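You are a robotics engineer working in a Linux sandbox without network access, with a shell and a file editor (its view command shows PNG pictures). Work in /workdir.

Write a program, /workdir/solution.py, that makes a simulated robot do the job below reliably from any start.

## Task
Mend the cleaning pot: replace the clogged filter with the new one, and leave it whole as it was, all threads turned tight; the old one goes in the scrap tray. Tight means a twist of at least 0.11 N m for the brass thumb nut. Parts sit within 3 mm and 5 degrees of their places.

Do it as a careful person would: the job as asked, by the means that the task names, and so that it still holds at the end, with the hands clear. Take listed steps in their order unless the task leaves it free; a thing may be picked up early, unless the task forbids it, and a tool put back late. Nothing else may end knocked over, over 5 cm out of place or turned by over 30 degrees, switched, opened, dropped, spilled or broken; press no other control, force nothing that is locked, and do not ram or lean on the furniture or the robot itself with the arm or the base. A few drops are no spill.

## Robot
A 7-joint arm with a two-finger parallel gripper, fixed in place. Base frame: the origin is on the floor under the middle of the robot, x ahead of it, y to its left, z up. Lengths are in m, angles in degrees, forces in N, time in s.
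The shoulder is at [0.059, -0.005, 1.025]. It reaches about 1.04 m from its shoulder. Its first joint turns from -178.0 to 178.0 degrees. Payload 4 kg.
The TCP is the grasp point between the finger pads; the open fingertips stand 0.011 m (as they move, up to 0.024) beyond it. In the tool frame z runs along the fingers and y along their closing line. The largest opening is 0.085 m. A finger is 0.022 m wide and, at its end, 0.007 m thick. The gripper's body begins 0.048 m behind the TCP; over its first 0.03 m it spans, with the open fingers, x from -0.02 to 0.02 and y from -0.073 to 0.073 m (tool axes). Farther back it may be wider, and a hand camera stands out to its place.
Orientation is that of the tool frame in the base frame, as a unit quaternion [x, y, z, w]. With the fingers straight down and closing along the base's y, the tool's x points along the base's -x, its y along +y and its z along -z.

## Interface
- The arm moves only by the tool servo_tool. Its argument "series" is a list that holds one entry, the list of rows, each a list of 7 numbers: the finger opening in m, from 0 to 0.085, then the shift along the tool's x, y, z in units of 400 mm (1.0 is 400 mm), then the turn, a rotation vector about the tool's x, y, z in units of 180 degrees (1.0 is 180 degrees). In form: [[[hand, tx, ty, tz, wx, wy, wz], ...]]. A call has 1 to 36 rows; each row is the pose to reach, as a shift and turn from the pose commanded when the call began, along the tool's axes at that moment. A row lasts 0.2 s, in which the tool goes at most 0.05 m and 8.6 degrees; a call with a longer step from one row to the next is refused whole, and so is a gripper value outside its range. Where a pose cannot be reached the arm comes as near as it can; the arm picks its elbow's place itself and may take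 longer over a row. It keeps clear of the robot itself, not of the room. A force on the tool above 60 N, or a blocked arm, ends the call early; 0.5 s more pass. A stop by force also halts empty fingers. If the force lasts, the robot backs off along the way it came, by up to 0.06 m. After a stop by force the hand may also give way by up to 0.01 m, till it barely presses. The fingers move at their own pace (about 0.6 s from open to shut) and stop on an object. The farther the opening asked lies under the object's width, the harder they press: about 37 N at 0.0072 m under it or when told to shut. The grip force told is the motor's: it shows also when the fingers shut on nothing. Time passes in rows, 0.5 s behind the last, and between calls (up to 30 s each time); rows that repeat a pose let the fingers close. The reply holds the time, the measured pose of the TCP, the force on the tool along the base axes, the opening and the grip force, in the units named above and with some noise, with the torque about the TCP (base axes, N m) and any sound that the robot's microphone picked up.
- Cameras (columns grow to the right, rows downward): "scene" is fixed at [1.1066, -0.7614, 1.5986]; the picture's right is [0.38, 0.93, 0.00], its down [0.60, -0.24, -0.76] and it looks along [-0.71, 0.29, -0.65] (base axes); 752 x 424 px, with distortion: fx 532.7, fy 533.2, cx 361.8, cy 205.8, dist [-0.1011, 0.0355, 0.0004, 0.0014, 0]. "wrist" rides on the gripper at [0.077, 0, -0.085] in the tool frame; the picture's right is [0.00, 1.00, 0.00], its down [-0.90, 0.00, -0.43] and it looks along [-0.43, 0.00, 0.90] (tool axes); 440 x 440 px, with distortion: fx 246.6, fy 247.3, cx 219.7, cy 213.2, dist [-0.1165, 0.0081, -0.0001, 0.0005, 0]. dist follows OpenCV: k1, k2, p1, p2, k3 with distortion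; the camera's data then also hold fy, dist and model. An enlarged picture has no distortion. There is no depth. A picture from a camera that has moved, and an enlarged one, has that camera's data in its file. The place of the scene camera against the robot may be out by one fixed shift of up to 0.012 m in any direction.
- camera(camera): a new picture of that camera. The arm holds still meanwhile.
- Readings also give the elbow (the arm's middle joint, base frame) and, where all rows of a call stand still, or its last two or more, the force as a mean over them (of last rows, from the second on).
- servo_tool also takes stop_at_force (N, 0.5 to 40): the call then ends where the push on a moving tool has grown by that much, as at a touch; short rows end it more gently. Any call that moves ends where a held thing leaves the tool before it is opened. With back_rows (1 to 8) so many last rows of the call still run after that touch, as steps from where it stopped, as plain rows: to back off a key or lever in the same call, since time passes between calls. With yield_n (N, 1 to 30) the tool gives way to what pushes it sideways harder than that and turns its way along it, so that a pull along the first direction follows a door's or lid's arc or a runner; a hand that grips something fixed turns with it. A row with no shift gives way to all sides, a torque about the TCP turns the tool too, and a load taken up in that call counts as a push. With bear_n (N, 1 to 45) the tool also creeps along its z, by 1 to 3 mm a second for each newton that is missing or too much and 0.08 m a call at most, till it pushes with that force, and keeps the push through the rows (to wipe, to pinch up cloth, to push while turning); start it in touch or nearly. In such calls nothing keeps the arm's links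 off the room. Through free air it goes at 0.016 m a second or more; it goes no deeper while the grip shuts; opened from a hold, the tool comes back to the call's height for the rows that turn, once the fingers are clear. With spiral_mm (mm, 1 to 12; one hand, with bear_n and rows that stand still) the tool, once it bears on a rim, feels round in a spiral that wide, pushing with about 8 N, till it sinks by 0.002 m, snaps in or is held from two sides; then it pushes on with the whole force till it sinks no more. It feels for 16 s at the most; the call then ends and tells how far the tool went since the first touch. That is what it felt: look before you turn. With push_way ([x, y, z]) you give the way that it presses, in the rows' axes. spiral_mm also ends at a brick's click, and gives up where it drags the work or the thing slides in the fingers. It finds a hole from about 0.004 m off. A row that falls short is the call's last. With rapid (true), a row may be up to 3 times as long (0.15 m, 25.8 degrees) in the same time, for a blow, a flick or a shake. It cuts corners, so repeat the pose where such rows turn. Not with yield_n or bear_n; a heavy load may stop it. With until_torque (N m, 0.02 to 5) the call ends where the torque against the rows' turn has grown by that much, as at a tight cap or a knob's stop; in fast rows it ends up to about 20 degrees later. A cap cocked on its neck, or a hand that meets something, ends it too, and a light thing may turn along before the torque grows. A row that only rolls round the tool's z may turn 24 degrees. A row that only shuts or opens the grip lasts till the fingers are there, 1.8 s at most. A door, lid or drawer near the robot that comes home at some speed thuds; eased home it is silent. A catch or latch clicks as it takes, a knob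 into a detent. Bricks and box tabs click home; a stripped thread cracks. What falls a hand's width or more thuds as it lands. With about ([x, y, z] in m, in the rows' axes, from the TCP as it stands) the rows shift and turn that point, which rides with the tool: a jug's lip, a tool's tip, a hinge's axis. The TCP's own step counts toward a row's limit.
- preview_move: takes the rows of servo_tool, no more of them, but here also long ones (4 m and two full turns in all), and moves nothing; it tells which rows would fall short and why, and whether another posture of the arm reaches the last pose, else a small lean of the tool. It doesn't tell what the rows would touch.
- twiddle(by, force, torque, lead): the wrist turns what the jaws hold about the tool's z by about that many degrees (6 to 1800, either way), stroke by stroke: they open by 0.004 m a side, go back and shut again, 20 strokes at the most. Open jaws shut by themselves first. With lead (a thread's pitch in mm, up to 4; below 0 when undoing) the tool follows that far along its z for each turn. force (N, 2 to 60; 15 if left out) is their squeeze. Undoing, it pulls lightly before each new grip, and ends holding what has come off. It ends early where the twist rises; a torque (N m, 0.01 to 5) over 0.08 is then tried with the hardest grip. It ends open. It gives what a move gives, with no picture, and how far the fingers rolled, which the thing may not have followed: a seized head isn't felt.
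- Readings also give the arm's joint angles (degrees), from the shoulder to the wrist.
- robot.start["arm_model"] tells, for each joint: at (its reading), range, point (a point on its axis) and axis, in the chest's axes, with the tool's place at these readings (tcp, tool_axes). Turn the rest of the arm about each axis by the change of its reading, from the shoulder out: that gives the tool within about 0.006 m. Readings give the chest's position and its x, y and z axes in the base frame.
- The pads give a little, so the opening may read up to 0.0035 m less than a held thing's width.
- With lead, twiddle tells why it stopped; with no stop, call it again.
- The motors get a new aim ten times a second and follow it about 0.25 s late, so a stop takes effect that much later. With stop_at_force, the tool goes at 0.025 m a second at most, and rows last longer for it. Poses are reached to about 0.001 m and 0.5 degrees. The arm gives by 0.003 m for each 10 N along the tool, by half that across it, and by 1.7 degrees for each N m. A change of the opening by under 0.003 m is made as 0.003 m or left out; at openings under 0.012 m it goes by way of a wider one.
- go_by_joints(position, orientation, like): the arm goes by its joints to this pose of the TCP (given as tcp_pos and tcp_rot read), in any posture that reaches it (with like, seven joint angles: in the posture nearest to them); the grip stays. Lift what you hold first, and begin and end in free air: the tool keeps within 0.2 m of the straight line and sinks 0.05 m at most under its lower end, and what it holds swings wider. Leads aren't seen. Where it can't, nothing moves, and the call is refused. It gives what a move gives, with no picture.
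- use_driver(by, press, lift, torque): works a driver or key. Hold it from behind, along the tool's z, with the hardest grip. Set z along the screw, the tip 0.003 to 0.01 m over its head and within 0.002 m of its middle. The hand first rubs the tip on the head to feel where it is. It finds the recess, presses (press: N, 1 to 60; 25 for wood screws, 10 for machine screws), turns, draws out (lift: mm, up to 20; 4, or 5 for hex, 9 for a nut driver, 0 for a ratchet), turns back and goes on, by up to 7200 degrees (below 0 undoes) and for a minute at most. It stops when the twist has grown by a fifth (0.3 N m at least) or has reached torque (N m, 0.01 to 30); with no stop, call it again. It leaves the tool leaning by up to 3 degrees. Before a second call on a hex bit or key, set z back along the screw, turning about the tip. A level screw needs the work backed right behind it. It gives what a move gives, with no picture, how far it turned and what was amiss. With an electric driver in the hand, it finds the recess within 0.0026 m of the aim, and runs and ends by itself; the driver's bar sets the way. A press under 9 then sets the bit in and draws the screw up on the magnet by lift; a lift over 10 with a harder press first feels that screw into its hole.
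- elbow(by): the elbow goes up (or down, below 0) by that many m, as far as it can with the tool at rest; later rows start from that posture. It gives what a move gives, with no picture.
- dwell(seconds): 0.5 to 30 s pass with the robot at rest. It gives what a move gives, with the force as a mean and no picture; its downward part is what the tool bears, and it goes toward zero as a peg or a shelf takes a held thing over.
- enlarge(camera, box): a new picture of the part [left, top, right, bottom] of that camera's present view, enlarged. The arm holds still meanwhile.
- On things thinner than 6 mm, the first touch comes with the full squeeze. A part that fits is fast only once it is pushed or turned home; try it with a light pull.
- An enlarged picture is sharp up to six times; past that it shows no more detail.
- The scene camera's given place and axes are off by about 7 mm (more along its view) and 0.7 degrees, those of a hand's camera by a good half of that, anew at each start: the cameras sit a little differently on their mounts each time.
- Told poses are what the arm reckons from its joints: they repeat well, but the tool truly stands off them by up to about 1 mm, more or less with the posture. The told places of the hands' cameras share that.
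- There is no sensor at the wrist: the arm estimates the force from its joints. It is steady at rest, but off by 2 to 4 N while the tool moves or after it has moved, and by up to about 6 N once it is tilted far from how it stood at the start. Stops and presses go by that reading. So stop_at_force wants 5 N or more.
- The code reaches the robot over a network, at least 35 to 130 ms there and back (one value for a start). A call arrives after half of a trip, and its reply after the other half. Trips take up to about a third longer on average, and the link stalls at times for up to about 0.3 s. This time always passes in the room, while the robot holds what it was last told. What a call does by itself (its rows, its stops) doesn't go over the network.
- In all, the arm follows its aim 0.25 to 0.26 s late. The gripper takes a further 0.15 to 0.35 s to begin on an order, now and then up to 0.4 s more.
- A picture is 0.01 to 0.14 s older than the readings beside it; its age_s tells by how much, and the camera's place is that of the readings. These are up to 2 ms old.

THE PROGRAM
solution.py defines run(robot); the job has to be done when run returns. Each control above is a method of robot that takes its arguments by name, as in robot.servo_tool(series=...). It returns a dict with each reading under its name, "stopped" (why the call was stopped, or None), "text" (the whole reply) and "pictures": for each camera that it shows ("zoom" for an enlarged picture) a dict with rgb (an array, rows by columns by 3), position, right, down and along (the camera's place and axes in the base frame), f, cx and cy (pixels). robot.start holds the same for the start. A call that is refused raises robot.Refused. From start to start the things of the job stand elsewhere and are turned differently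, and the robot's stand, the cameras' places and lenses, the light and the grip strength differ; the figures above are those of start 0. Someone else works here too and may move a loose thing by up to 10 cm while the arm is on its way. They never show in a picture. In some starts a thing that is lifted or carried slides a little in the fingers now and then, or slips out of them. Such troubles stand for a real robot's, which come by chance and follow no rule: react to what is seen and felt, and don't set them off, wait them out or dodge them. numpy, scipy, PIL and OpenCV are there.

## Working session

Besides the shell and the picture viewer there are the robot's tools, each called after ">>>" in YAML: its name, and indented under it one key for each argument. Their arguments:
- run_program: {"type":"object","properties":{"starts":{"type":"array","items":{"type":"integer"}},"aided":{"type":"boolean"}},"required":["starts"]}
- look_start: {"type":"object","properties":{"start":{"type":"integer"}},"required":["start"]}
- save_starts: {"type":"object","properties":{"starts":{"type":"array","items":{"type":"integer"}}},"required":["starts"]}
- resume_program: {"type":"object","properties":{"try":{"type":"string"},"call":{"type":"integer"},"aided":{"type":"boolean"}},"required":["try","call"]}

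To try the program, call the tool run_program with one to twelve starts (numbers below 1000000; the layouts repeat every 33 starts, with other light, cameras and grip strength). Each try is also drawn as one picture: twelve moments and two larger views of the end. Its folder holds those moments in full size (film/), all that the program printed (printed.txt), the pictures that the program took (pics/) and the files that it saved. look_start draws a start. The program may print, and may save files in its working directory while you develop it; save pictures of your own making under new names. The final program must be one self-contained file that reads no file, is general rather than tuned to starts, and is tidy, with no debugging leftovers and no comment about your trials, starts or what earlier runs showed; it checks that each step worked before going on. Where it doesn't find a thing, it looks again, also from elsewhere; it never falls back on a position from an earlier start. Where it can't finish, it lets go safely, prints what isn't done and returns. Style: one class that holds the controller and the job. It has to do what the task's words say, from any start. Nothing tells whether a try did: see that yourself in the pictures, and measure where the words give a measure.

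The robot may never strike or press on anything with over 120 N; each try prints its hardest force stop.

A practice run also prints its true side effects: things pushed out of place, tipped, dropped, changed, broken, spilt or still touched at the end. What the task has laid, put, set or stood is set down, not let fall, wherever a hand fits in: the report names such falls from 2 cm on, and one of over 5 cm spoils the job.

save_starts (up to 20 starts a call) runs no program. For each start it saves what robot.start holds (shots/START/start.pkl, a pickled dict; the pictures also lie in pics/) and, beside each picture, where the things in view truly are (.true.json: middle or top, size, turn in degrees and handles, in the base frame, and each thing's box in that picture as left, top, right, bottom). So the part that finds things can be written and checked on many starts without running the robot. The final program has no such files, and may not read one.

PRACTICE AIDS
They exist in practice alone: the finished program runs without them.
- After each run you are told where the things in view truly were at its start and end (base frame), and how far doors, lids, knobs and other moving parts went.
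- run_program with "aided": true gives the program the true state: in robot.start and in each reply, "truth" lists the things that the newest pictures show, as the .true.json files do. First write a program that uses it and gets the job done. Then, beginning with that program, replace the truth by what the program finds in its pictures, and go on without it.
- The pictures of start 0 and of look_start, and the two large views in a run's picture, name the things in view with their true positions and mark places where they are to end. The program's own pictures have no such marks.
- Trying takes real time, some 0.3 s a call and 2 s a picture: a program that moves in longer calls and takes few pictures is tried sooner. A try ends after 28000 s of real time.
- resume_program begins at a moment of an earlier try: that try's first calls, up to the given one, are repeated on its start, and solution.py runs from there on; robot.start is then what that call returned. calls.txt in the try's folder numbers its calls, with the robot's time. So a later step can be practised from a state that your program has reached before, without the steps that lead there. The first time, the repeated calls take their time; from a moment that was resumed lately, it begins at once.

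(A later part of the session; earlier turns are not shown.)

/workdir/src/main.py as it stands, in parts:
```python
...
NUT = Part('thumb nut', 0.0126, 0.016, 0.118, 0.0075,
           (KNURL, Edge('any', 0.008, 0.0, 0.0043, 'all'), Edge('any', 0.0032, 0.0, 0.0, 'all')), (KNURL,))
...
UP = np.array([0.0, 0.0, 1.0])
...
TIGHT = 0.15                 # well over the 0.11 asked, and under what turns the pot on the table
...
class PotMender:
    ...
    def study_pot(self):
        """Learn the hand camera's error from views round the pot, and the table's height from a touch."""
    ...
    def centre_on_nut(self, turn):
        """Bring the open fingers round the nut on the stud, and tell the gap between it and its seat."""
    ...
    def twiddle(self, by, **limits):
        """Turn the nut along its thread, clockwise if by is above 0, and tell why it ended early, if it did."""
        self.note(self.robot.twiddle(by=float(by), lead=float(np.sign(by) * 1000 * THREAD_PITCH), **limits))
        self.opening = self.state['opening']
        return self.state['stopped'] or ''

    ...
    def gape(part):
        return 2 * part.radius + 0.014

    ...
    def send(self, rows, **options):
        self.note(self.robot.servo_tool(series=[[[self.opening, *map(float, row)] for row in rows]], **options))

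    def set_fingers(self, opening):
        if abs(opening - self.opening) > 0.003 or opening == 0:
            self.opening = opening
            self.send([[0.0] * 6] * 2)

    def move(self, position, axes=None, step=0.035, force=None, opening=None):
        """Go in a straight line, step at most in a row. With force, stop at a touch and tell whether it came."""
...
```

View /workdir/pics/tq.png

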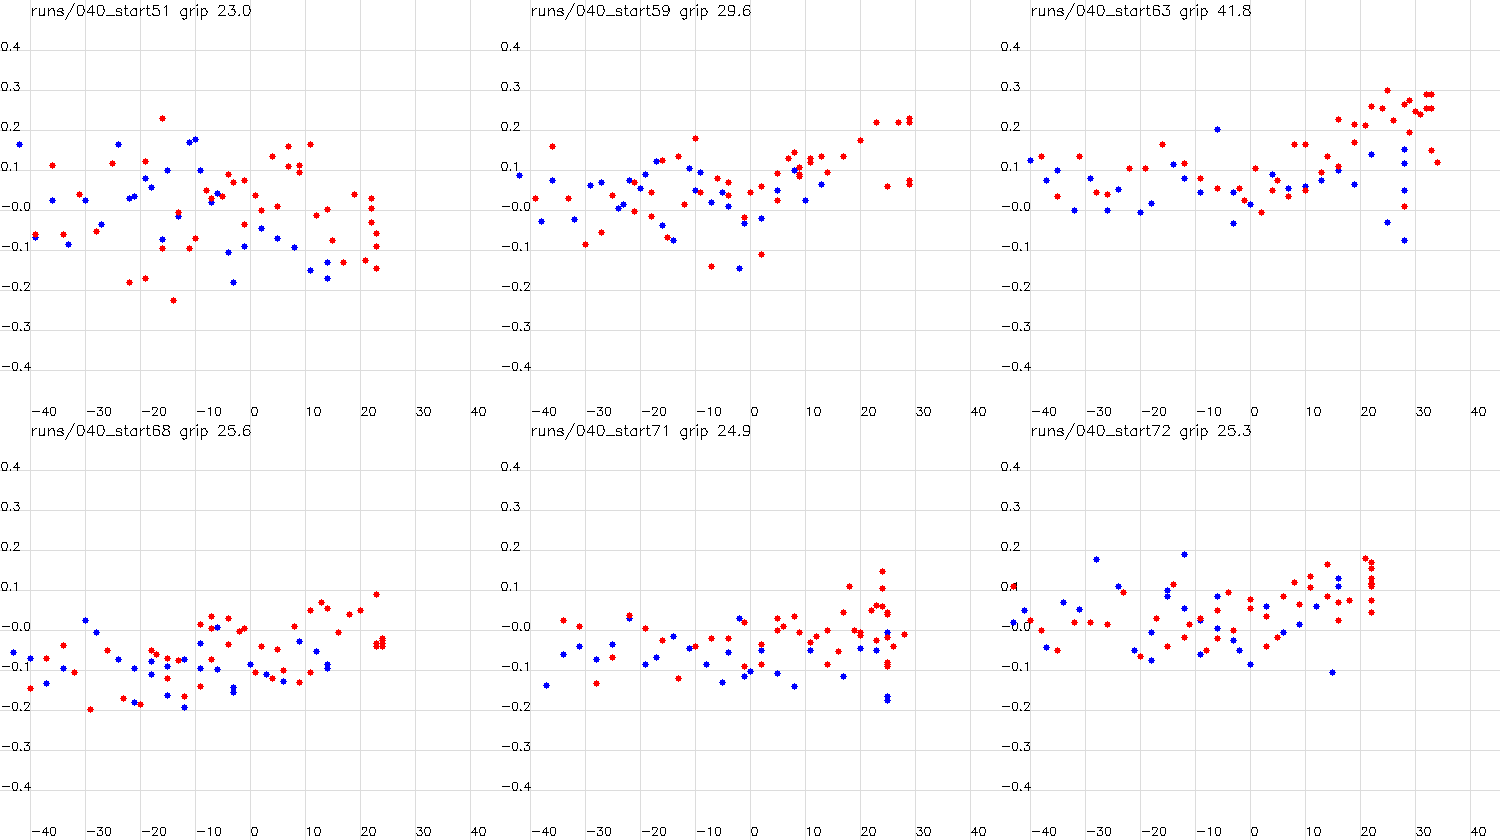

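```bash
cd /workdir && sed -n 1,300p src/main.py
```

```text
"""Mend the cleaning pot: nut and guard off, clogged filter to the scrap tray, new filter, guard and nut on."""
from collections import namedtuple
from itertools import chain

import cv2
import numpy as np
from scipy.optimize import least_squares
from scipy.spatial.transform import Rotation

# A round edge, in m along a thing's axis from its base. With low < high it is the outline of a solid
# cylinder; with low == high a flat ring, of which side names the half that is used, seen from the camera.
Edge = namedtuple('Edge', 'tone radius low high side')
# seat: the base's height over the table on the pot; waist: the height at which the pads take it;
# outline: all that tells how it lies, its body first; face: the edges that place it best when upright.
Part = namedtuple('Part', 'name radius height seat waist outline face')
Sighting = namedtuple('Sighting', 'base axis quality evidence picture points pixels normals')
Hold = namedtuple('Hold', 'part base axis')

LID = Edge('dark', 0.04086, 0.0836, 0.0836, 'far')
KNURL = Edge('brass', 0.0126, 0.0043, 0.016, 'all')
CAGE = Edge('blue', 0.0179, 0.0006, 0.0298, 'all')
CAP_RIM = Edge('any', 0.0129, 0.026, 0.026, 'far')
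CAP_HOLE = Edge('dark', 0.00305, 0.026, 0.026, 'near')
FILTER_FACE = (CAP_RIM, CAP_HOLE, Edge('dark', 0.013, 0.0016, 0.0016, 'near'))
NUT = Part('thumb nut', 0.0126, 0.016, 0.118, 0.0075,
           (KNURL, Edge('any', 0.008, 0.0, 0.0043, 'all'), Edge('any', 0.0032, 0.0, 0.0, 'all')), (KNURL,))
GUARD = Part('guard', 0.0179, 0.03, 0.088, 0.016,
             (CAGE, Edge('any', 0.0033, 0.03, 0.03, 'all'), Edge('dark', 0.014, 0.0, 0.0, 'all'),
              Edge('any', 0.018, 0.006, 0.006, 'near'), Edge('any', 0.018, 0.021, 0.021, 'near')), (CAGE,))
NEW = Part('new filter', 0.013, 0.026, 0.088, 0.013,
           (Edge('any', 0.0128, 0.002, 0.026, 'all'), Edge('black', 0.013, 0.0, 0.002, 'all'), CAP_HOLE), FILTER_FACE)
OLD = Part('clogged filter', 0.013, 0.026, 0.088, 0.013,
           (Edge('dark', 0.0129, 0.0, 0.026, 'all'), Edge('brown', 0.0129, 0.002, 0.026, 'all'),
            Edge('any', 0.0129, 0.0, 0.026, 'all')), FILTER_FACE)

UP = np.array([0.0, 0.0, 1.0])
TABLE_HEIGHT = 0.74          # first guess; a touch on the nut corrects it
STUD_TOP = 0.127
THREAD_PITCH = 0.001
LOOSE, SNUG = 0.05, 0.1      # N m: a nut that runs freely takes less, one that bears on the guard more
TIGHT = 0.15                 # well over the 0.11 asked, and under what turns the pot on the table
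TRAY_HALF = (0.054, 0.039)
TRAY_FLOOR, TRAY_RIM = 0.004, 0.018
CRUISE = 0.195               # the TCP's height over the table at which a held part clears the pot
FINGERTIP = 0.0238           # beyond the TCP, with the fingers shut
BITE = 0.019                 # a part's waist lies this far beyond the TCP
UPPER_ARM, FOREARM, HAND_LENGTH = 0.421, 0.314, 0.3095
STRETCH = 0.729              # from the shoulder to the wrist at most
PITCH_RANGE = (-35.0, 50.0)  # about the closing line, above 0 with the hand camera raised
TOPPLE = 22.0                # let go at a lesser tilt, a part settles as meant
CLEAR_STEP = {'brass': 0.08, 'brown': 0.025, 'blue': 0.06, 'any': 0.04, 'dark': 0.12, 'black': 0.3}
CELL = 0.002
ATTEMPTS = 8


class PotMender:
    """Finds the things with the cameras, moves the arm and does the job."""

    def __init__(self, robot):
        self.robot = robot
        self.state = robot.start
        self.opening = min(robot.start['opening'], 0.085)
        joints = np.array(robot.start['arm_model']['point'])
        self.shoulder = robot.start['chest position'] + np.array([*joints[0, :2], joints[1, 2]])
        self.lenses = {name: dict(picture, camera=name) for name, picture in robot.start['pictures'].items()}
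        wrist = self.lenses['wrist']
        self.eye = {key: np.array(wrist[key]) @ self.axes for key in ('right', 'down', 'along')}
        self.eye['position'] = (wrist['position'] - self.position) @ self.axes
        self.mount = np.zeros(6)
        self.table = TABLE_HEIGHT
        self.pot = self.tray = self.held = None
        self.tray_turn = 0.0
        self.fitted = {OLD, GUARD, NUT}
        self.places = {}
        self.failed_grasps = []

    # ------------------------------------------------------------------ the job

    def mend(self):
        steps = [('measure the pot', self.study_pot),
                 ('find the scrap tray', self.find_tray),
                 ('find the new filter', lambda: self.find(NEW)),
                 ('take the thumb nut off', lambda: self.put_aside(NUT)),
                 ('take the guard off', lambda: self.put_aside(GUARD)),
                 ('put the clogged filter in the scrap tray', self.scrap_filter),
                 ('fit the new filter', lambda: self.fit_on(NEW)),
                 ('fit the guard', lambda: self.fit_on(GUARD)),
                 ('screw the thumb nut tight', self.screw_nut)]
        for index, (name, step) in enumerate(steps):
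            if not self.persist(name, step):
                self.persist('let go', self.withdraw)
                print('Not done: ' + '; '.join(name for name, _ in steps[index:]) + '.')
                return
        self.persist('clear the hand', self.withdraw)
        print('The pot is mended and the clogged filter lies in the scrap tray.')

    def persist(self, name, step):
        """Every step begins by looking how things stand, so after a setback it is simply begun again."""
        for _ in range(ATTEMPTS):
            try:
                step()
                return True
            except (RuntimeError, self.robot.Refused) as setback:
                print(f'Setback ({name}): {setback}')
        return False

    def study_pot(self):
        """Learn the hand camera's error from views round the pot, and the table's height from a touch."""
        self.mount, self.table = np.zeros(6), TABLE_HEIGHT
        self.find_pot()
        views = [self.view_pot(CRUISE, turn) for turn in (110, -110, 0)]
        self.learn_mount(views)
        top = self.pot + (NUT.seat + NUT.height + FINGERTIP) * UP
        self.move(top + 0.02 * UP, self.frame(top), opening=0.0)
        touched = self.move(top - 0.01 * UP, step=0.002, force=6)
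        self.table += self.position[2] - top[2]
        self.move(self.position + 0.015 * UP)
        if not touched:
            raise RuntimeError('the nut was not under the fingers')
        self.set_fingers(self.gape(NUT))
        self.learn_mount(views)
        views += [self.view_pot(NUT.seat + NUT.waist + BITE + 0.002, turn) for turn in (0, 110)]
        self.learn_mount(views)

    def view_pot(self, height, turn):
        position = self.pot + height * UP
        downward = self.position[2] > position[2] + 0.01
        if self.move(position, self.frame(position, turn), force=10 if downward else None):
            raise RuntimeError('the hand met something over the pot')
        picture = self.look(self.pot + 0.105 * UP, 0.06)
        seen = self.fit(picture, self.stack(self.fitted), self.pot, reach=0.025, lift=0.015)
        if seen.quality < 0.6:
            raise RuntimeError('the pot is no longer where it was')
        return seen

    def put_aside(self, part):
        self.take(part)
        self.park()

    def scrap_filter(self):
        self.take(OLD)
        self.find_tray()
        if not self.set_down([self.tray + TRAY_FLOOR * UP]):
            raise RuntimeError('the hand does not fit into the tray')
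        self.find(OLD)
        if not self.in_tray(self.places[OLD]):
            raise RuntimeError('the clogged filter is not in the tray')

    def fit_on(self, part):
        if part not in self.fitted or self.on_stud(part) is None:
            self.take_upright(part, 20)
            self.thread_on()
            self.release()
            self.fitted.add(part)
        seen = self.on_stud(part)
        if seen is None or abs(seen.base[2] - self.table - part.seat) > 0.002:
            if seen is not None:
                self.take(part)
            raise RuntimeError(f'the {part.name} is not on its seat')

    def screw_nut(self):
        if NUT not in self.fitted or self.on_stud(NUT) is None:
            self.take_upright(NUT, 2)
            self.thread_on()
            self.held = None
            self.fitted.add(NUT)
            self.twiddle(360, torque=SNUG)
        if not any(self.run_down() for _ in range(8)):
            self.take(NUT)
            raise RuntimeError('the nut does not run down to the guard')
        if not any(self.tighten() for _ in range(4)):
            raise RuntimeError('the nut does not bear the full twist')

    def withdraw(self):
        """Set down what is still held and lift the hand clear."""
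        if self.held:
            self.park()
        self.rise()
        position = self.position + 0.08 * UP
        self.move(position, self.frame(position))

    # ------------------------------------------------------------------ the nut on its thread

    def centre_on_nut(self, turn):
        """Bring the open fingers round the nut on the stud, and tell the gap between it and its seat."""
        for _ in range(4):
            seen = self.on_stud(NUT)
            if seen is None:
                raise RuntimeError('the nut is not on the stud')
            target = seen.base + (NUT.waist + BITE) * UP
            axes = self.frame(target, turn)
            self.set_fingers(self.gape(NUT))
            if np.linalg.norm(target - self.position) > 0.008:
                self.approach(target, axes)
            elif axes[:, 0] @ self.axes[:, 0] < 0.95:
                self.move(target, axes)
            else:
                self.settle(target, axes)
                return seen.base[2] - self.table - NUT.seat
        raise RuntimeError('the pot does not stay in place')

    def twiddle(self, by, **limits):
        """Turn the nut along its thread, clockwise if by is above 0, and tell why it ended early, if it did."""
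        self.note(self.robot.twiddle(by=float(by), lead=float(np.sign(by) * 1000 * THREAD_PITCH), **limits))
        self.opening = self.state['opening']
        return self.state['stopped'] or ''

    def unscrew(self):
        """Loosen the nut, twiddle it gently to where its thread ends and it turns no further, and lift it off."""
        gap = -np.inf
        for _ in range(12):
            before, gap = gap, self.centre_on_nut(-120)
            if gap < 0.001:
                self.twiddle(-750, force=15 if gap > before + 0.0003 else 35)
            elif self.twiddle(-750, torque=LOOSE) and self.lifts_off():
                self.take_note(NUT, self.position - (NUT.waist + BITE) * UP, UP)
                return
        raise RuntimeError('the nut does not come off')

    def lifts_off(self):
        """Pull at the nut with less than the pot's weight, and let go again unless it comes."""
        self.set_fingers(0.0)
        stuck = self.move(self.position + 0.008 * UP, step=0.0005, force=7)
        if stuck:
            self.set_fingers(self.gape(NUT))
        return not stuck

    def run_down(self):
        """Twiddle the nut on by up to two turns, and tell whether it is then snug on the guard."""
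        by = np.clip(360 * self.centre_on_nut(0) / THREAD_PITCH + 120, 60, 720)
        return 'twist' in self.twiddle(by, torque=SNUG) and self.centre_on_nut(0) < 0.001

    def tighten(self):
        """Turn the snug nut on, leaning on it to keep the pot still; tell whether it then bears the full twist."""
        self.centre_on_nut(0)
        self.set_fingers(0.0)
        self.move(self.position - 0.002 * UP)
        self.send([[0, 0, 0, 0, 0, turn / 180] for turn in range(2, 18, 2)])
        self.set_fingers(self.gape(NUT))
        self.centre_on_nut(0)
        return 'twist' in self.twiddle(12, torque=TIGHT)

    # ------------------------------------------------------------------ handling parts

    @staticmethod
    def gape(part):
        return 2 * part.radius + 0.014

    def take(self, part):
        """Get the part into the hand from wherever it is, and lift it."""
        if self.held is None:
            seen = self.find(part)
            if part is NUT and part in self.fitted:
                self.unscrew()
            else:
                self.grasp(part, seen)
        if part in self.fitted:
            self.fitted.remove(part)
            self.move(self.position + (STUD_TOP + 0.005 - self.held_height()) * UP, step=0.01)
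        self.rise()

    def take_upright(self, part, slant):
        """Hold the part within slant degrees of the tool's axis, standing it up on the table as needed."""
        for _ in range(6):
            self.take(part)
            if -self.held.axis[2] > np.cos(np.radians(slant)):
                return
            self.park()
        raise RuntimeError(f'the {part.name} will not stand upright')

    def grasp(self, part, seen):
        position, axes, seen = self.plan_grasp(part, seen)
        self.failed_grasps.append((position, axes))
        self.approach(position, axes, self.gape(part))
        shift = self.shift_of(part, seen) if seen.axis[2] > 0.99 else np.zeros(3)
        self.settle(position + shift, axes)
        self.set_fingers(0.0)
        width = part.height if abs(axes[:, 1] @ seen.axis) > 0.7 else 2 * part.radius
        if abs(self.state['opening'] - width) > 0.005:
            self.set_fingers(self.gape(part))
            raise RuntimeError(f'the fingers did not close on the {part.name}')
        self.failed_grasps.clear()
        self.take_note(part, seen.base + shift, seen.axis)

    def shift_of(self, part, seen):
        """How far the upright part, now between the open fingers, stands from where it was seen."""
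        if part in self.fitted:
            shape, base, reach, half = self.stack(self.fitted), self.pot, 0.012, 0.05
        else:
            shape, base, reach, half = part.face, seen.base, 0.008, 0.035
        check = self.fit(self.look(seen.base + part.waist * UP, half), shape, base, reach=reach)
        if check.quality < 0.4 or np.linalg.norm(check.base - base) > 0.005:
            raise RuntimeError(f'the {part.name} is no longer where it was')
        return check.base - base

    def take_note(self, part, base, axis):
        self.held = Hold(part, (base - self.position) @ self.axes, axis @ self.axes)

    def held_pose(self):
        return self.position + self.axes @ self.held.base, self.axes @ self.held.axis
```

```bash
cd /workdir && cat dev/j10.py && cat dev/exp7.py && cat dev/tail.py
```

```text
def rel(m):
    m.robot.camera(camera='wrist')
    T = {t['name']: t for t in m.robot.truth}
    n, p = T['brass thumb nut'], T['cleaning pot']
    r = (p['yaw'] - n['yaw'])
    if not hasattr(m, 'r0'): m.r0 = r
    return (r - m.r0 + 180) % 360 - 180, p['yaw']
def tz(m): return np.mean([m.robot.dwell(seconds=0.5)['ft_torque'][2] for _ in range(4)])
def turn(m, by, step=2): m.send([[0, 0, 0, 0, 0, t / 180] for t in np.linspace(0, by, int(abs(by) / step) + 1)[1:]])
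def job(m):
    m.study_pot(); m.centre_on_nut(0); rel(m)
    m.p('X truth', [t for t in m.robot.truth if 'nut' in t['name']])
    for k in range(2):
        m.centre_on_nut(0); m.set_fingers(0.0); m.move(m.position - 0.002 * UP)
        m.p('X shut', rel(m), '%.3f' % tz(m), m.state['grip_force'])
        for j in range(14):
            turn(m, -3, 3); m.p('X ccw', rel(m), '%.3f' % tz(m))
        for j in range(22):
            turn(m, 3, 3); m.p('X cw', rel(m), '%.3f' % tz(m))
        m.set_fingers(m.gape(NUT)); m.p('X open', rel(m), '%.3f' % tz(m))
    for k in range(3):
        m.centre_on_nut(0); PotMender.twiddle(m, -70 - 5 * k, force=45); m.p('X undone', rel(m))
        m.centre_on_nut(0); r = PotMender.twiddle(m, 200, torque=SNUG); m.p('X snug', r[:9], rel(m))
        for j in range(2):
            m.centre_on_nut(0); m.set_fingers(0.0); m.move(m.position - 0.002 * UP); turn(m, 16); m.set_fingers(m.gape(NUT)); m.p('X roll', rel(m))
            m.centre_on_nut(0); r = PotMender.twiddle(m, 12, torque=TIGHT); m.p('X check', r[:9], rel(m))
def tr(m):
    m.robot.camera(camera='wrist')
    T = {t['name']: t for t in m.robot.truth}
    n, p = T.get('brass thumb nut'), T.get('cleaning pot')
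    f = lambda t: t and (t['centre'], t['yaw'], t['tilt'])
    d = (np.array(n['centre']) - m.position) @ m.axes * 1000 if n else None
    return 'nut %s pot %s intool %s' % (f(n), f(p), d)
def rd(m):
    s = m.state
    return 'tcp %s lean %.1f F %s T %s open %.4f grip %.0f' % (s['tcp_pos'], np.degrees(np.arccos(-m.axes[2, 2])), s['force'], s['ft_torque'], s['opening'], s['grip_force'])
_Spy = Spy.__init__
def spy_init(self, robot):
    _Spy(self, robot)
    if 'wrist' not in self.start.get('pictures', {}) or 'scene' not in self.start.get('pictures', {}) or 'arm_model' not in self.start:
        s = dict(self.start)
        s['pictures'] = {c: robot.camera(camera=c)['pictures'][c] for c in ('scene', 'wrist')}
        s.setdefault('arm_model', {'point': [[0.059, -0.005, -0.1], [0.059, -0.005, 0.0]]})
        self.start = s
Spy.__init__ = spy_init
_run = run
def run(robot):
    _run(robot)


# ======== dev
import pickle, sys, time, traceback
np.set_printoptions(suppress=True, precision=2, linewidth=200)
class Dev(PotMender):
    def __init__(self, robot):
        self.log = []; self.t0 = time.time(); self.n = 0
        super().__init__(robot)
    def p(self, *a): print('%6.1f' % self.state['clock'], *a)
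    def caller(self, k=2): return '<'.join(f.name for f in traceback.extract_stack()[-1 - k:-5 - k:-1] if f.name not in ('<lambda>', 'persist', 'mend', '<listcomp>'))
    def keep(self, pic, tag):
        if pic is not None:
            pic['id'] = len(self.log); self.log.append(dict(tag=tag, pic={k: v for k, v in pic.items() if k not in CLEAR_STEP}, fits=[], truth=self.robot.truth, mount=self.mount.copy(), table=self.table, pot=self.pot, tray=(self.tray, self.tray_turn), r={k: v for k, v in self.state.items() if k not in ('pictures', 'truth')}))
        return pic
    def snap(self, c): return self.keep(super().snap(c), 'snap ' + self.caller())
    def look(self, *a, **k): return self.keep(super().look(*a, **k), self.caller())
    def fit(self, picture, shape, guess, *a, **k):
        s = super().fit(picture, shape, guess, *a, **k); c = self.caller()
        if not c.startswith(('recognise', 'best_pose')):
            self.p('  fit', picture['id'], c, 'd', (s.base - guess) * 1000, 'q %.2f' % s.quality); self.mark(s, shape)
        return s
    def mark(self, s, shape):
        P = self.contour(s.picture, shape, s.base, s.axis)[1]
        self.log[s.picture['id']]['fits'].append((self.project(s.picture, s.base + P), s.pixels))
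    def recognise(self, picture, part, spot, reach, **k):
        s = super().recognise(picture, part, spot, reach)
        if picture is not None: self.log[picture['id']]['rec'] = (part.name, spot, reach)
        self.p('  recognise', picture and picture['id'], part.name, spot * 1000, s and (s.base * 1000, s.axis, 'q %.2f' % s.quality), self.true(part))
        if s: self.mark(s, part.outline)
        return s
    def true(self, part):
        for t in self.robot.truth or []:
            if t['name'].endswith(part.name) and 'centre' in t: return 'TRUE', t['centre'], t['yaw'], t['tilt']
        return ''
    def learn_mount(self, v):
        super().learn_mount(v); self.p('  mount', self.mount[:3] * 1000, np.degrees(self.mount[3:]), 'pot', self.pot * 1000)
    def yaws(self):
        if not self.robot.truth: return ''
        self.robot.camera(camera='wrist'); return [(t['name'][-3:], t['yaw'], t['tilt'], t['centre'][2]) for t in self.robot.truth if t['name'] in ('cleaning pot', 'brass thumb nut')]
    def twiddle(self, by, **k):
        r = super().twiddle(by, **k); self.p('  twiddle', by, self.state['stopped'], self.state.get('fingers rolled'), self.state['tcp_pos'], 'j7', self.state['joint angles'][6], self.yaws()); return r
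    def centre_on_nut(self, turn):
        g = super().centre_on_nut(turn); self.p('  gap %.2f' % (g * 1000), self.state['force'], [(t['name'][-3:], t['yaw']) for t in self.robot.truth or [] if t['name'] in ('cleaning pot', 'brass thumb nut')]); return g
    def send(self, rows, **o):
        try: super().send(rows, **o)
        finally:
            s = self.state
            if s['stopped'] or 'heard' in s['text'] or 'reach' in s['text'] or 'spiral_mm' in o: self.p('  stop', self.caller(), s['tcp_pos'], s['force'], (s['stopped'] or '')[:(200 if 'spiral_mm' in o else 40)], [l for l in s['text'].split('\n') if 'heard' in l or 'reach' in l or 'went' in l])
    def settle(self, position, axes):
        t = self.state['clock']; super().settle(position, axes); self.p('  settle', self.caller(), (position - self.position) * 1000, '%.1fs' % (self.state['clock'] - t))
    def take_note(self, part, base, axis):
        super().take_note(part, base, axis); self.p('  held', part.name, self.held.base * 1000, self.held.axis, self.state['opening'], 'j567', self.state['joint angles'][4:])
    def plan_grasp(self, part, seen):
        p, a, s = super().plan_grasp(part, seen); t, l = self.attitude(p, a); self.p('  plan', p * 1000, 'turn %.0f' % t, 'lean', l @ self.frame(p)[:, [1, 0]], 'room %.1f' % (1000 * self.room(p + self.hand(self.gape(part)) @ a.T, self.obstacles(p, part)))); return p, a, s
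    def persist(self, name, step):
        self.p('STEP', name, 'real %.0f' % (time.time() - self.t0)); return super().persist(name, step)
class Spy:
    def __init__(self, robot): self.robot = robot; self.start = robot.start; self.Refused = robot.Refused; self.truth = robot.start.get('truth')
    def __getattr__(self, name):
        def call(**k):
            r = getattr(self.robot, name)(**k)
            if r.get('truth'): self.truth = r['truth']
            return r
        return call
def job(m): m.mend()
def run(robot):
    o = sys.stdout; sys.stdout = open('log.txt', 'w', buffering=1); m = Dev(Spy(robot))
    try: job(m)
    except Exception: traceback.print_exc(file=sys.stdout)
    finally:
        sys.stdout = o; pickle.dump(m.log, open('log.pkl', 'wb'))
        for l in open('log.txt'):
            if l.startswith(('Setback', 'Not done', 'The pot', 'Traceback')): print(l.strip()[:150])
```

```bash
cd /workdir && cp src/main.py solution.py && ls runs | tail -12 && grep " X " runs/040_start63/log.txt | cut -c1-400 | head -120
```

```text
038_start73
038_start74
039_start63
039_start68
039_start71
039_start72
040_start51
040_start59
040_start63
040_start68
040_start71
040_start72
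  45.8 X truth [{'name': 'brass thumb nut', 'centre': [0.257, -0.459, 0.866], 'size': [0.026, 0.026, 0.016], 'yaw': 167.0, 'tilt': 0, 'foot_top_z': [0.858, 0.874]}]
  49.8 X shut (0.0, 166.0) 0.215 41.8
  55.3 X ccw (-3.0, 166.0) 0.045
  60.8 X ccw (-6.0, 166.0) 0.202
  66.3 X ccw (-9.0, 166.0) 0.045
  71.8 X ccw (-12.0, 166.0) 0.078
  77.3 X ccw (-14.0, 166.0) 0.113
  82.8 X ccw (-18.0, 166.0) 0.017
  88.3 X ccw (-20.0, 166.0) -0.005
  93.8 X ccw (-24.0, 166.0) 0.052
  99.3 X ccw (-26.0, 166.0) 0.000
 104.8 X ccw (-29.0, 166.0) 0.078
 110.3 X ccw (-32.0, 166.0) 0.000
 115.8 X ccw (-35.0, 166.0) 0.098
 121.3 X ccw (-37.0, 167.0) 0.073
 126.8 X ccw (-40.0, 167.0) 0.125
 132.3 X cw (-38.0, 166.0) 0.133
 137.8 X cw (-35.0, 166.0) 0.033
 143.3 X cw (-31.0, 166.0) 0.135
 148.9 X cw (-28.0, 166.0) 0.043
 154.3 X cw (-26.0, 166.0) 0.040
 159.8 X cw (-22.0, 166.0) 0.105
 165.5 X cw (-19.0, 166.0) 0.105
 171.0 X cw (-16.0, 166.0) 0.165
 176.5 X cw (-12.0, 166.0) 0.117
 182.0 X cw (-9.0, 166.0) 0.080
 187.5 X cw (-6.0, 166.0) 0.053
 193.0 X cw (-2.0, 166.0) 0.053
 198.4 X cw (1.0, 166.0) 0.103
 203.9 X cw (4.0, 166.0) 0.050
 209.4 X cw (7.0, 166.0) 0.033
 214.9 X cw (10.0, 166.0) 0.163
 220.4 X cw (14.0, 166.0) 0.135
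 225.9 X cw (16.0, 166.0) 0.227
 231.4 X cw (19.0, 166.0) 0.215
 236.9 X cw (22.0, 166.0) 0.258
 242.5 X cw (25.0, 166.0) 0.300
 248.0 X cw (28.0, 166.0) 0.263
 254.7 X open (28.0, 166.0) 0.087
 268.2 X shut (28.0, 166.0) 0.240 41.5
 273.8 X ccw (28.0, 166.0) 0.152
 279.4 X ccw (28.0, 166.0) 0.117
 284.8 X ccw (28.0, 166.0) 0.048
 290.3 X ccw (28.0, 166.0) -0.077
 296.0 X ccw (25.0, 166.0) -0.030
 301.5 X ccw (22.0, 166.0) 0.138
 307.0 X ccw (19.0, 166.0) 0.065
 312.4 X ccw (16.0, 166.0) 0.100
 317.9 X ccw (13.0, 166.0) 0.073
 323.5 X ccw (10.0, 166.0) 0.058
 329.4 X ccw (7.0, 166.0) 0.055
 334.9 X ccw (4.0, 166.0) 0.088
 340.4 X ccw (0.0, 166.0) 0.015
 345.9 X ccw (-3.0, 166.0) -0.033
 351.5 X cw (-1.0, 166.0) 0.025
 357.0 X cw (2.0, 166.0) -0.007
 362.5 X cw (5.0, 166.0) 0.073
 368.0 X cw (8.0, 166.0) 0.163
 373.6 X cw (10.0, 166.0) 0.050
 379.0 X cw (13.0, 166.0) 0.095
 384.5 X cw (16.0, 166.0) 0.110
 390.0 X cw (19.0, 166.0) 0.168
 395.5 X cw (21.0, 166.0) 0.212
 401.0 X cw (24.0, 166.0) 0.255
 406.4 X cw (26.0, 166.0) 0.223
 411.9 X cw (28.0, 165.0) 0.010
 417.4 X cw (29.0, 164.0) 0.273
 422.9 X cw (29.0, 162.0) 0.195
 428.4 X cw (30.0, 161.0) 0.247
 434.0 X cw (31.0, 160.0) 0.238
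 439.5 X cw (32.0, 160.0) 0.290
 445.0 X cw (32.0, 159.0) 0.255
 450.5 X cw (33.0, 159.0) 0.288
 456.0 X cw (33.0, 158.0) 0.150
 461.5 X cw (33.0, 158.0) 0.255
 467.0 X cw (34.0, 158.0) 0.120
 473.1 X open (34.0, 158.0) 0.033
 499.1 X undone (27.0, -141.0)
 519.3 X snug the twist (28.0, -144.0)
 529.7 X roll (31.0, -147.0)
 542.9 X check the twist (31.0, -149.0)
 553.4 X roll (31.0, -153.0)
 569.8 X check the twist (31.0, -152.0)
 587.3 X undone (30.0, -101.0)
 605.8 X snug the twist (29.0, -108.0)
 614.9 X roll (30.0, -112.0)
 629.0 X check the twist (29.0, -114.0)
 638.0 X roll (31.0, -120.0)
 652.5 X check the twist (30.0, -120.0)
 670.4 X undone (29.0, -38.0)
 687.4 X snug the twist (29.0, -34.0)
 696.9 X roll (29.0, -36.0)
 713.9 X check the twist (29.0, -36.0)
 721.7 X roll (30.0, -41.0)
 739.0 X check the twist (31.0, -45.0)
```

```bash
cd /workdir && sed -n 300,620p src/main.py
```

```text
        return self.position + self.axes @ self.held.base, self.axes @ self.held.axis

    def held_height(self):
        return self.held_pose()[0][2] - self.table

    def check_hold(self, picture):
        """See where the upright part now sits in the fingers, and tell whether it was seen there."""
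        part, (base, axis) = self.held.part, self.held_pose()
        seen = self.fit(picture, part.face, base, axis, reach=0.004, lift=0.012)
        if abs(seen.base[2] - base[2]) < 0.0018:
            seen = self.fit(picture, part.face, base, axis, reach=0.004)
        if seen.quality > 0.5:
            self.take_note(part, seen.base, axis)
        return seen.quality > 0.5

    def held_pitch(self):
        """The tool's pitch at which the held part stands upright."""
        return np.degrees(np.arctan2(self.held.axis[0], -self.held.axis[2]))

    def thread_on(self):
        """Lower the held part over the stud until it rests on the pot, or the nut on the thread's start."""
        part = self.held.part
        entry = STUD_TOP - (part.height - 0.002 if part is GUARD else 0.0)
        home = STUD_TOP - 0.002 if part is NUT else part.seat + 0.004
        for _ in range(4):
            axes = self.frame(self.pot, pitch=0.0 if part is NUT else self.held_pitch())
            self.hover_with_part(axes)
            self.move(self.place_for(self.pot + (STUD_TOP + 0.004) * UP, axes), axes, step=0.02)
            if part is not GUARD or not self.move(self.place_for(self.pot + (entry + 0.004) * UP, axes), force=8):
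                self.settle(self.place_for(self.pot + (entry + 0.002) * UP, axes), axes)
                self.move(self.place_for(self.pot + (part.seat - 0.012) * UP, axes), step=0.002, force=6)
                for _ in range(2):
                    if self.held_height() > home:
                        self.send([[0.0] * 6] * 5, bear_n=6, spiral_mm=3, push_way=list(map(float, -UP @ axes)))
            if part is not NEW:
                self.check_hold(self.look(self.pot + 0.115 * UP, 0.055))
            if self.held_height() < home:
                return
            self.move(self.position + (STUD_TOP + 0.005 - self.held_height()) * UP, step=0.01)
        self.park()
        raise RuntimeError(f'the {part.name} does not go over the stud')

    def hover_with_part(self, axes):
        """Hold the part beside the stud, where one picture shows both it and the pot's lid."""
        for _ in range(2):
            back = self.frame(self.pot)[:, 0] * 0.035
            position = self.place_for(self.pot - back + (STUD_TOP + 0.018) * UP, axes)
            self.travel(position, axes)
            self.move(position, axes)
            picture = self.look(self.pot - back / 2 + 0.125 * UP, 0.06)
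            if self.track_pot(picture):
                if self.check_hold(picture):
                    return
                part = self.held.part
                self.park()
                raise RuntimeError(f'the {part.name} has turned in the fingers')
            self.find_pot()
        raise RuntimeError('the pot does not stay in place')

    def place_for(self, base, axes):
        """Where the TCP must be for the held part's base to be there."""
        return base - axes @ self.held.base

    def park(self):
        """Set the held part down on a bare piece of the table."""
        self.rise()
        for camera in ('scene', 'wrist'):
            spots = self.parking_spots(self.snap(camera))
            if self.set_down(spots, check_bare=True):
                return
        raise RuntimeError('there is no free place on the table')

    def set_down(self, spots, check_bare=False):
        """Put the held part on the first of these spots that has room for the hand."""
        part = self.held.part
        for spot in spots:
            axes = self.plan_set_down(spot)
            if axes is None:
                continue
            self.travel(self.rest_position(spot, axes), axes)
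            if check_bare:
                cells = self.grid(spot, 0.15)
                near = np.linalg.norm(cells - spot[:2], axis=-1) < 0.025
                picture = self.snap('wrist')
                visible = self.plan(picture, self.unhidden(picture), cells, 0.0)[0][near] > 0.5
                if np.mean(visible & ~self.bare(picture, cells)[near]) > 0.1:
                    continue
            if self.held.axis[2] < -0.99 and self.held_pose()[1][2] > 0.9:
                self.check_hold(self.look(self.position + BITE * self.axes[:, 2], 0.04))
            position = self.rest_position(spot, axes)
            self.approach(position + 0.015 * UP, axes)
            self.move(position - 0.02 * UP, step=0.002, force=6)
            if self.position[2] > position[2] + 0.014:
                raise RuntimeError('the part met something above the table')
            self.places[part] = spot
            self.release()
            return True
        return False

    def rest_position(self, spot, axes):
        """Where the TCP is when the held part rests with its middle over the spot."""
        part, axis = self.held.part, axes @ self.held.axis
        return self.place_for(self.resting_base(part, spot, axis), axes)

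    @staticmethod
    def resting_base(part, spot, axis):
        slope = np.sqrt(max(0.0, 1 - axis[2] ** 2))
        depth = max(edge.radius * slope - height * axis[2] for edge in part.outline for height in edge[2:4])
        return spot + depth * UP - axis * [1, 1, 0] * part.height / 2

    def release(self):
        part, self.held = self.held.part, None
        self.set_fingers(self.gape(part))
        self.move(self.position + 0.03 * UP, step=0.015)

    # ------------------------------------------------------------------ choosing poses

    def plan_grasp(self, part, seen):
        """The best grasp, and how the part sits in it: one lying far out is taken askew and turns in the fingers."""
        if part in self.fitted:
            return seen.base + (part.waist + BITE) * UP, self.frame(seen.base), seen
        for skew in (0, 15, -15, 30, -30, 45, -45):
            axis = Rotation.from_euler('z', skew, degrees=True).apply(seen.axis)
            base = self.middle(part, seen) - axis * part.height / 2
            options = list(self.grasps(part, base + (part.waist if axis[2] > 0.9 else part.height * 0.55) * axis, axis))
            if options:
                return (*min(options, key=lambda option: option[0])[1:], seen._replace(base=base, axis=axis))
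        raise RuntimeError(f'the {part.name} lies out of reach')

    def grasps(self, part, waist, axis):
        """The grasps in reach as (cost, position, axes): cheap with room round the hand and little work left."""
        hand, obstacles = self.hand(self.gape(part)), self.obstacles(waist, part)
        for work, line, along in self.grips(axis, self.frame(waist)[:, 1]):
            lean = np.degrees(np.arccos(np.clip(-along[2], -1, 1)))
            if lean > 66:
                continue
            axes = np.column_stack([np.cross(line, along), line, along])
            points = waist - BITE * along + hand @ axes.T
            astride = any(self.in_tray(waist + side * line * self.gape(part) / 2) != self.in_tray(waist)
                          for side in (1, -1))
            floor = self.table + TRAY_RIM if astride else self.places[part][2]
            raised = max(0.0, floor + 0.0015 - points[:, 2].min())
            position = waist - BITE * along + raised * UP
            turn = abs(self.attitude(position, axes)[0])
            if raised < 0.0075 and turn <= 136 - 0.4 * lean and self.suits_arm(position, axes):
                room = self.room(points + raised * UP, obstacles)
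                cost = work * (part is not OLD) + 0.2 * lean + 30 * max(lean - 50, 0) + 0.05 * turn + 4000 * raised
                cost += 100 * abs(line[2]) - 8000 * min(room, 0.008) - 40000 * min(room - 0.001, 0)
                cost += sum(150 * max(0.0, 1 - np.linalg.norm(axes - tried) / 0.8)
                            for place, tried in self.failed_grasps if np.linalg.norm(place - position) < 0.02)
                yield cost, position, axes

    @staticmethod
    def grips(axis, across):
        """The ways to hold a round part, as (work left to stand it up, closing line, the fingers' way)."""
        if abs(axis[2]) < 0.99:
            across = np.cross(UP, axis) / np.linalg.norm(np.cross(UP, axis))
        lines = Rotation.from_rotvec(np.outer(np.arange(0, 360, 15), axis), degrees=True).apply(across)
        pitches = np.arange(-180, 180, 5)
        for line in lines:
            alongs = Rotation.from_rotvec(np.outer(pitches, line), degrees=True).apply(-axis)
            for pitch, along in zip(pitches, alongs):
                tilt, stands = PotMender.best_rest(pitch)[1:]
                if axis[2] > 0.99:
                    yield (20 + abs(pitch) if pitch else 0), line, along
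                else:
                    yield (0 if stands else 100) + 2 * tilt, line, along
            if abs(axis[2]) < 0.2:
                yield from ((120, sign * axis, line) for sign in (1, -1))

    @staticmethod
    def best_rest(upright):
        """For a part that is upright at that pitch: the pitch to let go at, the tilt left, and whether it stands."""
        pitch = np.clip(upright, *PITCH_RANGE)
        if abs(upright - pitch) <= TOPPLE:
            return pitch, abs(upright - pitch), True
        lying = min(upright + np.array([-270, -90, 90, 270]), key=lambda rest: abs(rest - np.mean(PITCH_RANGE)))
        pitch = np.clip(lying, *PITCH_RANGE)
        return pitch, abs(lying - pitch), False

    def plan_set_down(self, spot):
        """Tool axes that stand the held part up on the spot, or lay it so that the next grasp can."""
        part = self.held.part
        if abs(self.held.axis[1]) > 0.7:
            pitch = 0.0
        elif part is OLD:
            pitch = np.clip((self.held_pitch() + 40) % 90 - 40, *PITCH_RANGE)
        else:
            pitch = self.best_rest(self.held_pitch())[0]
        hand, obstacles, options = self.hand(self.gape(part)), self.obstacles(spot, part), []
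        for turn in (0, 30, -30, 60, -60, 90, -90):
            axes = self.frame(spot, turn, pitch)
            position = self.rest_position(spot, axes)
            room = self.room(position + hand @ axes.T, obstacles)
            if self.suits_arm(position, axes) and room > 0.003:
                outward = abs(axes @ self.held.axis @ self.frame(spot)[:, 0])
                options.append((0.1 * abs(turn) + 30 * outward - 1000 * min(room, 0.01), axes))
        return min(options, key=lambda option: option[0])[1] if options else None

    def suits_arm(self, position, axes):
        """Whether the arm gets there, and up from there, with its wrist bent the usual way and not too far."""
        if not self.reaches(position + 0.02 * UP, axes):
            return False
        for point in (position, self.on_table(position) + CRUISE * UP):
            along = self.leaned_into_reach(point, axes)[:, 2]
            wrist = point - HAND_LENGTH * along - self.shoulder
            span, outward = np.linalg.norm(wrist), self.frame(self.shoulder + wrist)[:, 0]
            if span < 0.26:
                return False
            slope = (np.arcsin(wrist[2] / span)
                     - np.arccos((span ** 2 + FOREARM ** 2 - UPPER_ARM ** 2) / (2 * span * FOREARM)))
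            if (along @ (outward * np.sin(slope) - UP * np.cos(slope)) < 0.15
                    or along @ (outward * np.cos(slope) + UP * np.sin(slope)) < -0.33):
                return False
        return True

    def hand(self, opening):
        """Points on the hand and on its camera's line of sight, in the tool's axes."""
        inner = opening / 2
        layers = [(FINGERTIP, -0.011, 0.011, inner, inner + 0.007), (0.008, -0.011, 0.011, inner, inner + 0.01),
                  (-0.012, -0.014, 0.014, inner, inner + 0.024), (-0.03, -0.02, 0.02, inner, inner + 0.032),
                  (-0.048, -0.02, 0.02, 0.0, inner + 0.035), (-0.075, -0.035, 0.035, 0.0, 0.06),
                  (-0.076, 0.05, 0.098, 0.0, 0.022), (-0.09, -0.065, 0.106, 0.0, 0.03),
                  (-0.13, -0.065, 0.09, 0.0, 0.045), (-0.18, -0.085, 0.085, 0.0, 0.06)]
        points = [(x, side * y, z) for z, left, right, near, far in layers for x in np.linspace(left, right, 7)
                  for y in np.linspace(near, far, 3) for side in (1, -1)]
        return np.vstack([points, np.linspace(self.eye['position'], [0.0, 0.0, BITE], 9)[1:7]])

    def obstacles(self, place, part):
        """What stands round a part at that place, as upright cylinders (x, y, radius, top)."""
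        pot = [(0.02 if self.fitted else 0.004, 0.136)]
        if place[2] < self.table + LID.high:
            pot += [(0.047, 0.088), (0.055, 0.11)]
        posts = [(*self.pot[:2], radius, top) for radius, top in pot]
        posts += [(*spot[:2], 0.02, 0.036) for other, spot in self.places.items()
                  if other is not part and other not in self.fitted]
        if self.tray is not None:
            posts += [(*point[:2], 0.004, TRAY_RIM) for point in self.tray_rim()]
        return np.array(posts) + [0, 0, 0, self.table]

    @staticmethod
    def room(points, obstacles):
        beside = np.linalg.norm(points[:, None, :2] - obstacles[:, :2], axis=2) - obstacles[:, 2]
        return np.maximum(beside, points[:, 2:] - obstacles[:, 3]).min()

    def tray_axes(self):
        return Rotation.from_euler('z', self.tray_turn, degrees=True).as_matrix()[:, :2]

    def tray_rim(self):
        corners = np.array([(1, 1), (-1, 1), (-1, -1), (1, -1), (1, 1)]) * TRAY_HALF
        rim = np.vstack([np.linspace(start, end, 12) for start, end in zip(corners, corners[1:])])
        return self.tray + rim @ self.tray_axes().T

    def parking_spots(self, picture):
        """Bare places in easy reach, the best first: near the pot and well away from everything."""
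        cells = self.grid(self.pot, 0.4)
        free = cv2.distanceTransform(self.bare(picture, cells).astype(np.uint8), cv2.DIST_L2, 5) * CELL
        away = np.linalg.norm(cells - self.pot[:2], axis=-1)
        out = np.linalg.norm(cells - self.shoulder[:2], axis=-1)
        usable = (free > 0.04) & (away > 0.175) & (out > 0.4) & (out < 0.67)
        for part, place in self.places.items():
            if part not in self.fitted and part is not self.held.part:
                usable &= np.linalg.norm(cells - place[:2], axis=-1) > 0.075
        score = usable * (1 - away + 1.2 * np.minimum(free, 0.1))
        return [self.on_table(cells[index]) for index in self.peaks(score, 0.1, 8, 0.04)]

    # ------------------------------------------------------------------ finding things

    @staticmethod
    def search(name, confirm, *leads):
        """Try one likely place after another, until a close look confirms one."""
        for place in chain(*leads):
            found = confirm(place)
            if found is not None:
                return found
        raise RuntimeError(f'the {name} is nowhere to be seen')

    def survey(self, near, spots):
        """The spots that wide pictures of both cameras suggest, with the hand at one place after another."""
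        yield from spots(self.snap('scene'))
        if near is None:
            near, height = self.position, self.position[2]
        else:
            height = self.table + 0.28
        outward, aside = self.frame(near)[:, :2].T
        for out, across, turn in ((-0.05, 0, 0), (0, 0.15, 90), (0, -0.15, -90), (-0.18, 0, 0), (0.1, 0, 0)):
            self.look_from(np.array([*(near + out * outward + across * aside)[:2], height]), turn)
            yield from spots(self.snap('wrist'))
            yield from spots(self.snap('scene'))

    def look_from(self, position, turn=0.0):
        """Take the hand camera there, or as near as is easy for the arm."""
        out = (position - self.shoulder) * [1, 1, 0]
        position = position + out * (np.clip(np.linalg.norm(out), 0.3, 0.8) / np.linalg.norm(out) - 1)
        self.travel(position, self.frame(position, turn))

    def find_pot(self):
        def confirm(place):
            self.look_from(place + CRUISE * UP - 0.02 * self.frame(place)[:, 0])
            picture = self.look(place + 0.1 * UP, 0.085)
            seen = self.fit(picture, self.stack(self.fitted), place, reach=0.04, lift=0.005)
            return self.on_table(seen.base) if seen.quality > 0.5 else None

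        known = [] if self.pot is None else [self.pot]
        self.pot = self.search('pot', confirm, known, self.survey(self.pot, self.pot_spots))

    def track_pot(self, picture):
        """Correct the pot's place from a close picture, guard on or off; tell whether it was seen there."""
        fits = [self.fit(picture, self.stack(parts), self.pot) for parts in ([], [GUARD])]
        seen = max(fits, key=lambda fit: fit.evidence)
        if seen.quality > 0.35:
            self.pot = seen.base
        return seen.quality > 0.35

    def on_stud(self, part):
        """The part as it sits on the stud, or None if it isn't there."""
        if np.linalg.norm((self.position - self.pot)[:2]) > 0.03:
            self.find_pot()
        picture = self.look(self.pot + 0.11 * UP, 0.055)
        if not self.track_pot(picture):
            self.find_pot()
```

```bash
cd /workdir && cat > dev/j11.py <<'EOF'
def rel(m):
    m.robot.camera(camera='wrist')
    T = {t['name']: t for t in m.robot.truth}
    n, p = T['brass thumb nut'], T['cleaning pot']
    r = (p['yaw'] - n['yaw'])
    if not hasattr(m, 'r0'): m.r0 = r
    return (r - m.r0 + 180) % 360 - 180, p['yaw']
def tz(m, n=60, s=0.5):
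    v = [m.robot.dwell(seconds=s)['ft_torque'][2] for _ in range(n)]
    return '%.3f +- %.3f (first %.3f last %.3f)' % (np.mean(v), np.std(v), np.mean(v[:n // 2]), np.mean(v[n // 2:]))
def turn(m, by, step=2): m.send([[0, 0, 0, 0, 0, t / 180] for t in np.linspace(0, by, int(abs(by) / step) + 1)[1:]])
def job(m):
    m.study_pot(); m.centre_on_nut(0); rel(m)
    m.p('X open 0.5', tz(m, 40))
    m.p('X open 5', tz(m, 12, 5))
    m.centre_on_nut(0); m.set_fingers(0.0); m.move(m.position - 0.002 * UP)
    m.p('X shut', rel(m), tz(m), m.state['grip_force'])
    turn(m, -22); m.p('X ccw', rel(m), tz(m))
    turn(m, 12); m.p('X cw', rel(m), tz(m))
    for j in range(9):
        turn(m, 5, 1.25); m.p('X cw', rel(m), tz(m))
    m.set_fingers(m.gape(NUT)); m.p('X open', rel(m), tz(m))
    m.twiddle(12, torque=TIGHT); m.p('X text', m.state['text'].replace('\n', ' | '))
EOF
cat src/main.py dev/tail.py dev/exp7.py dev/j11.py > solution.py
```

```text
(no output)
```

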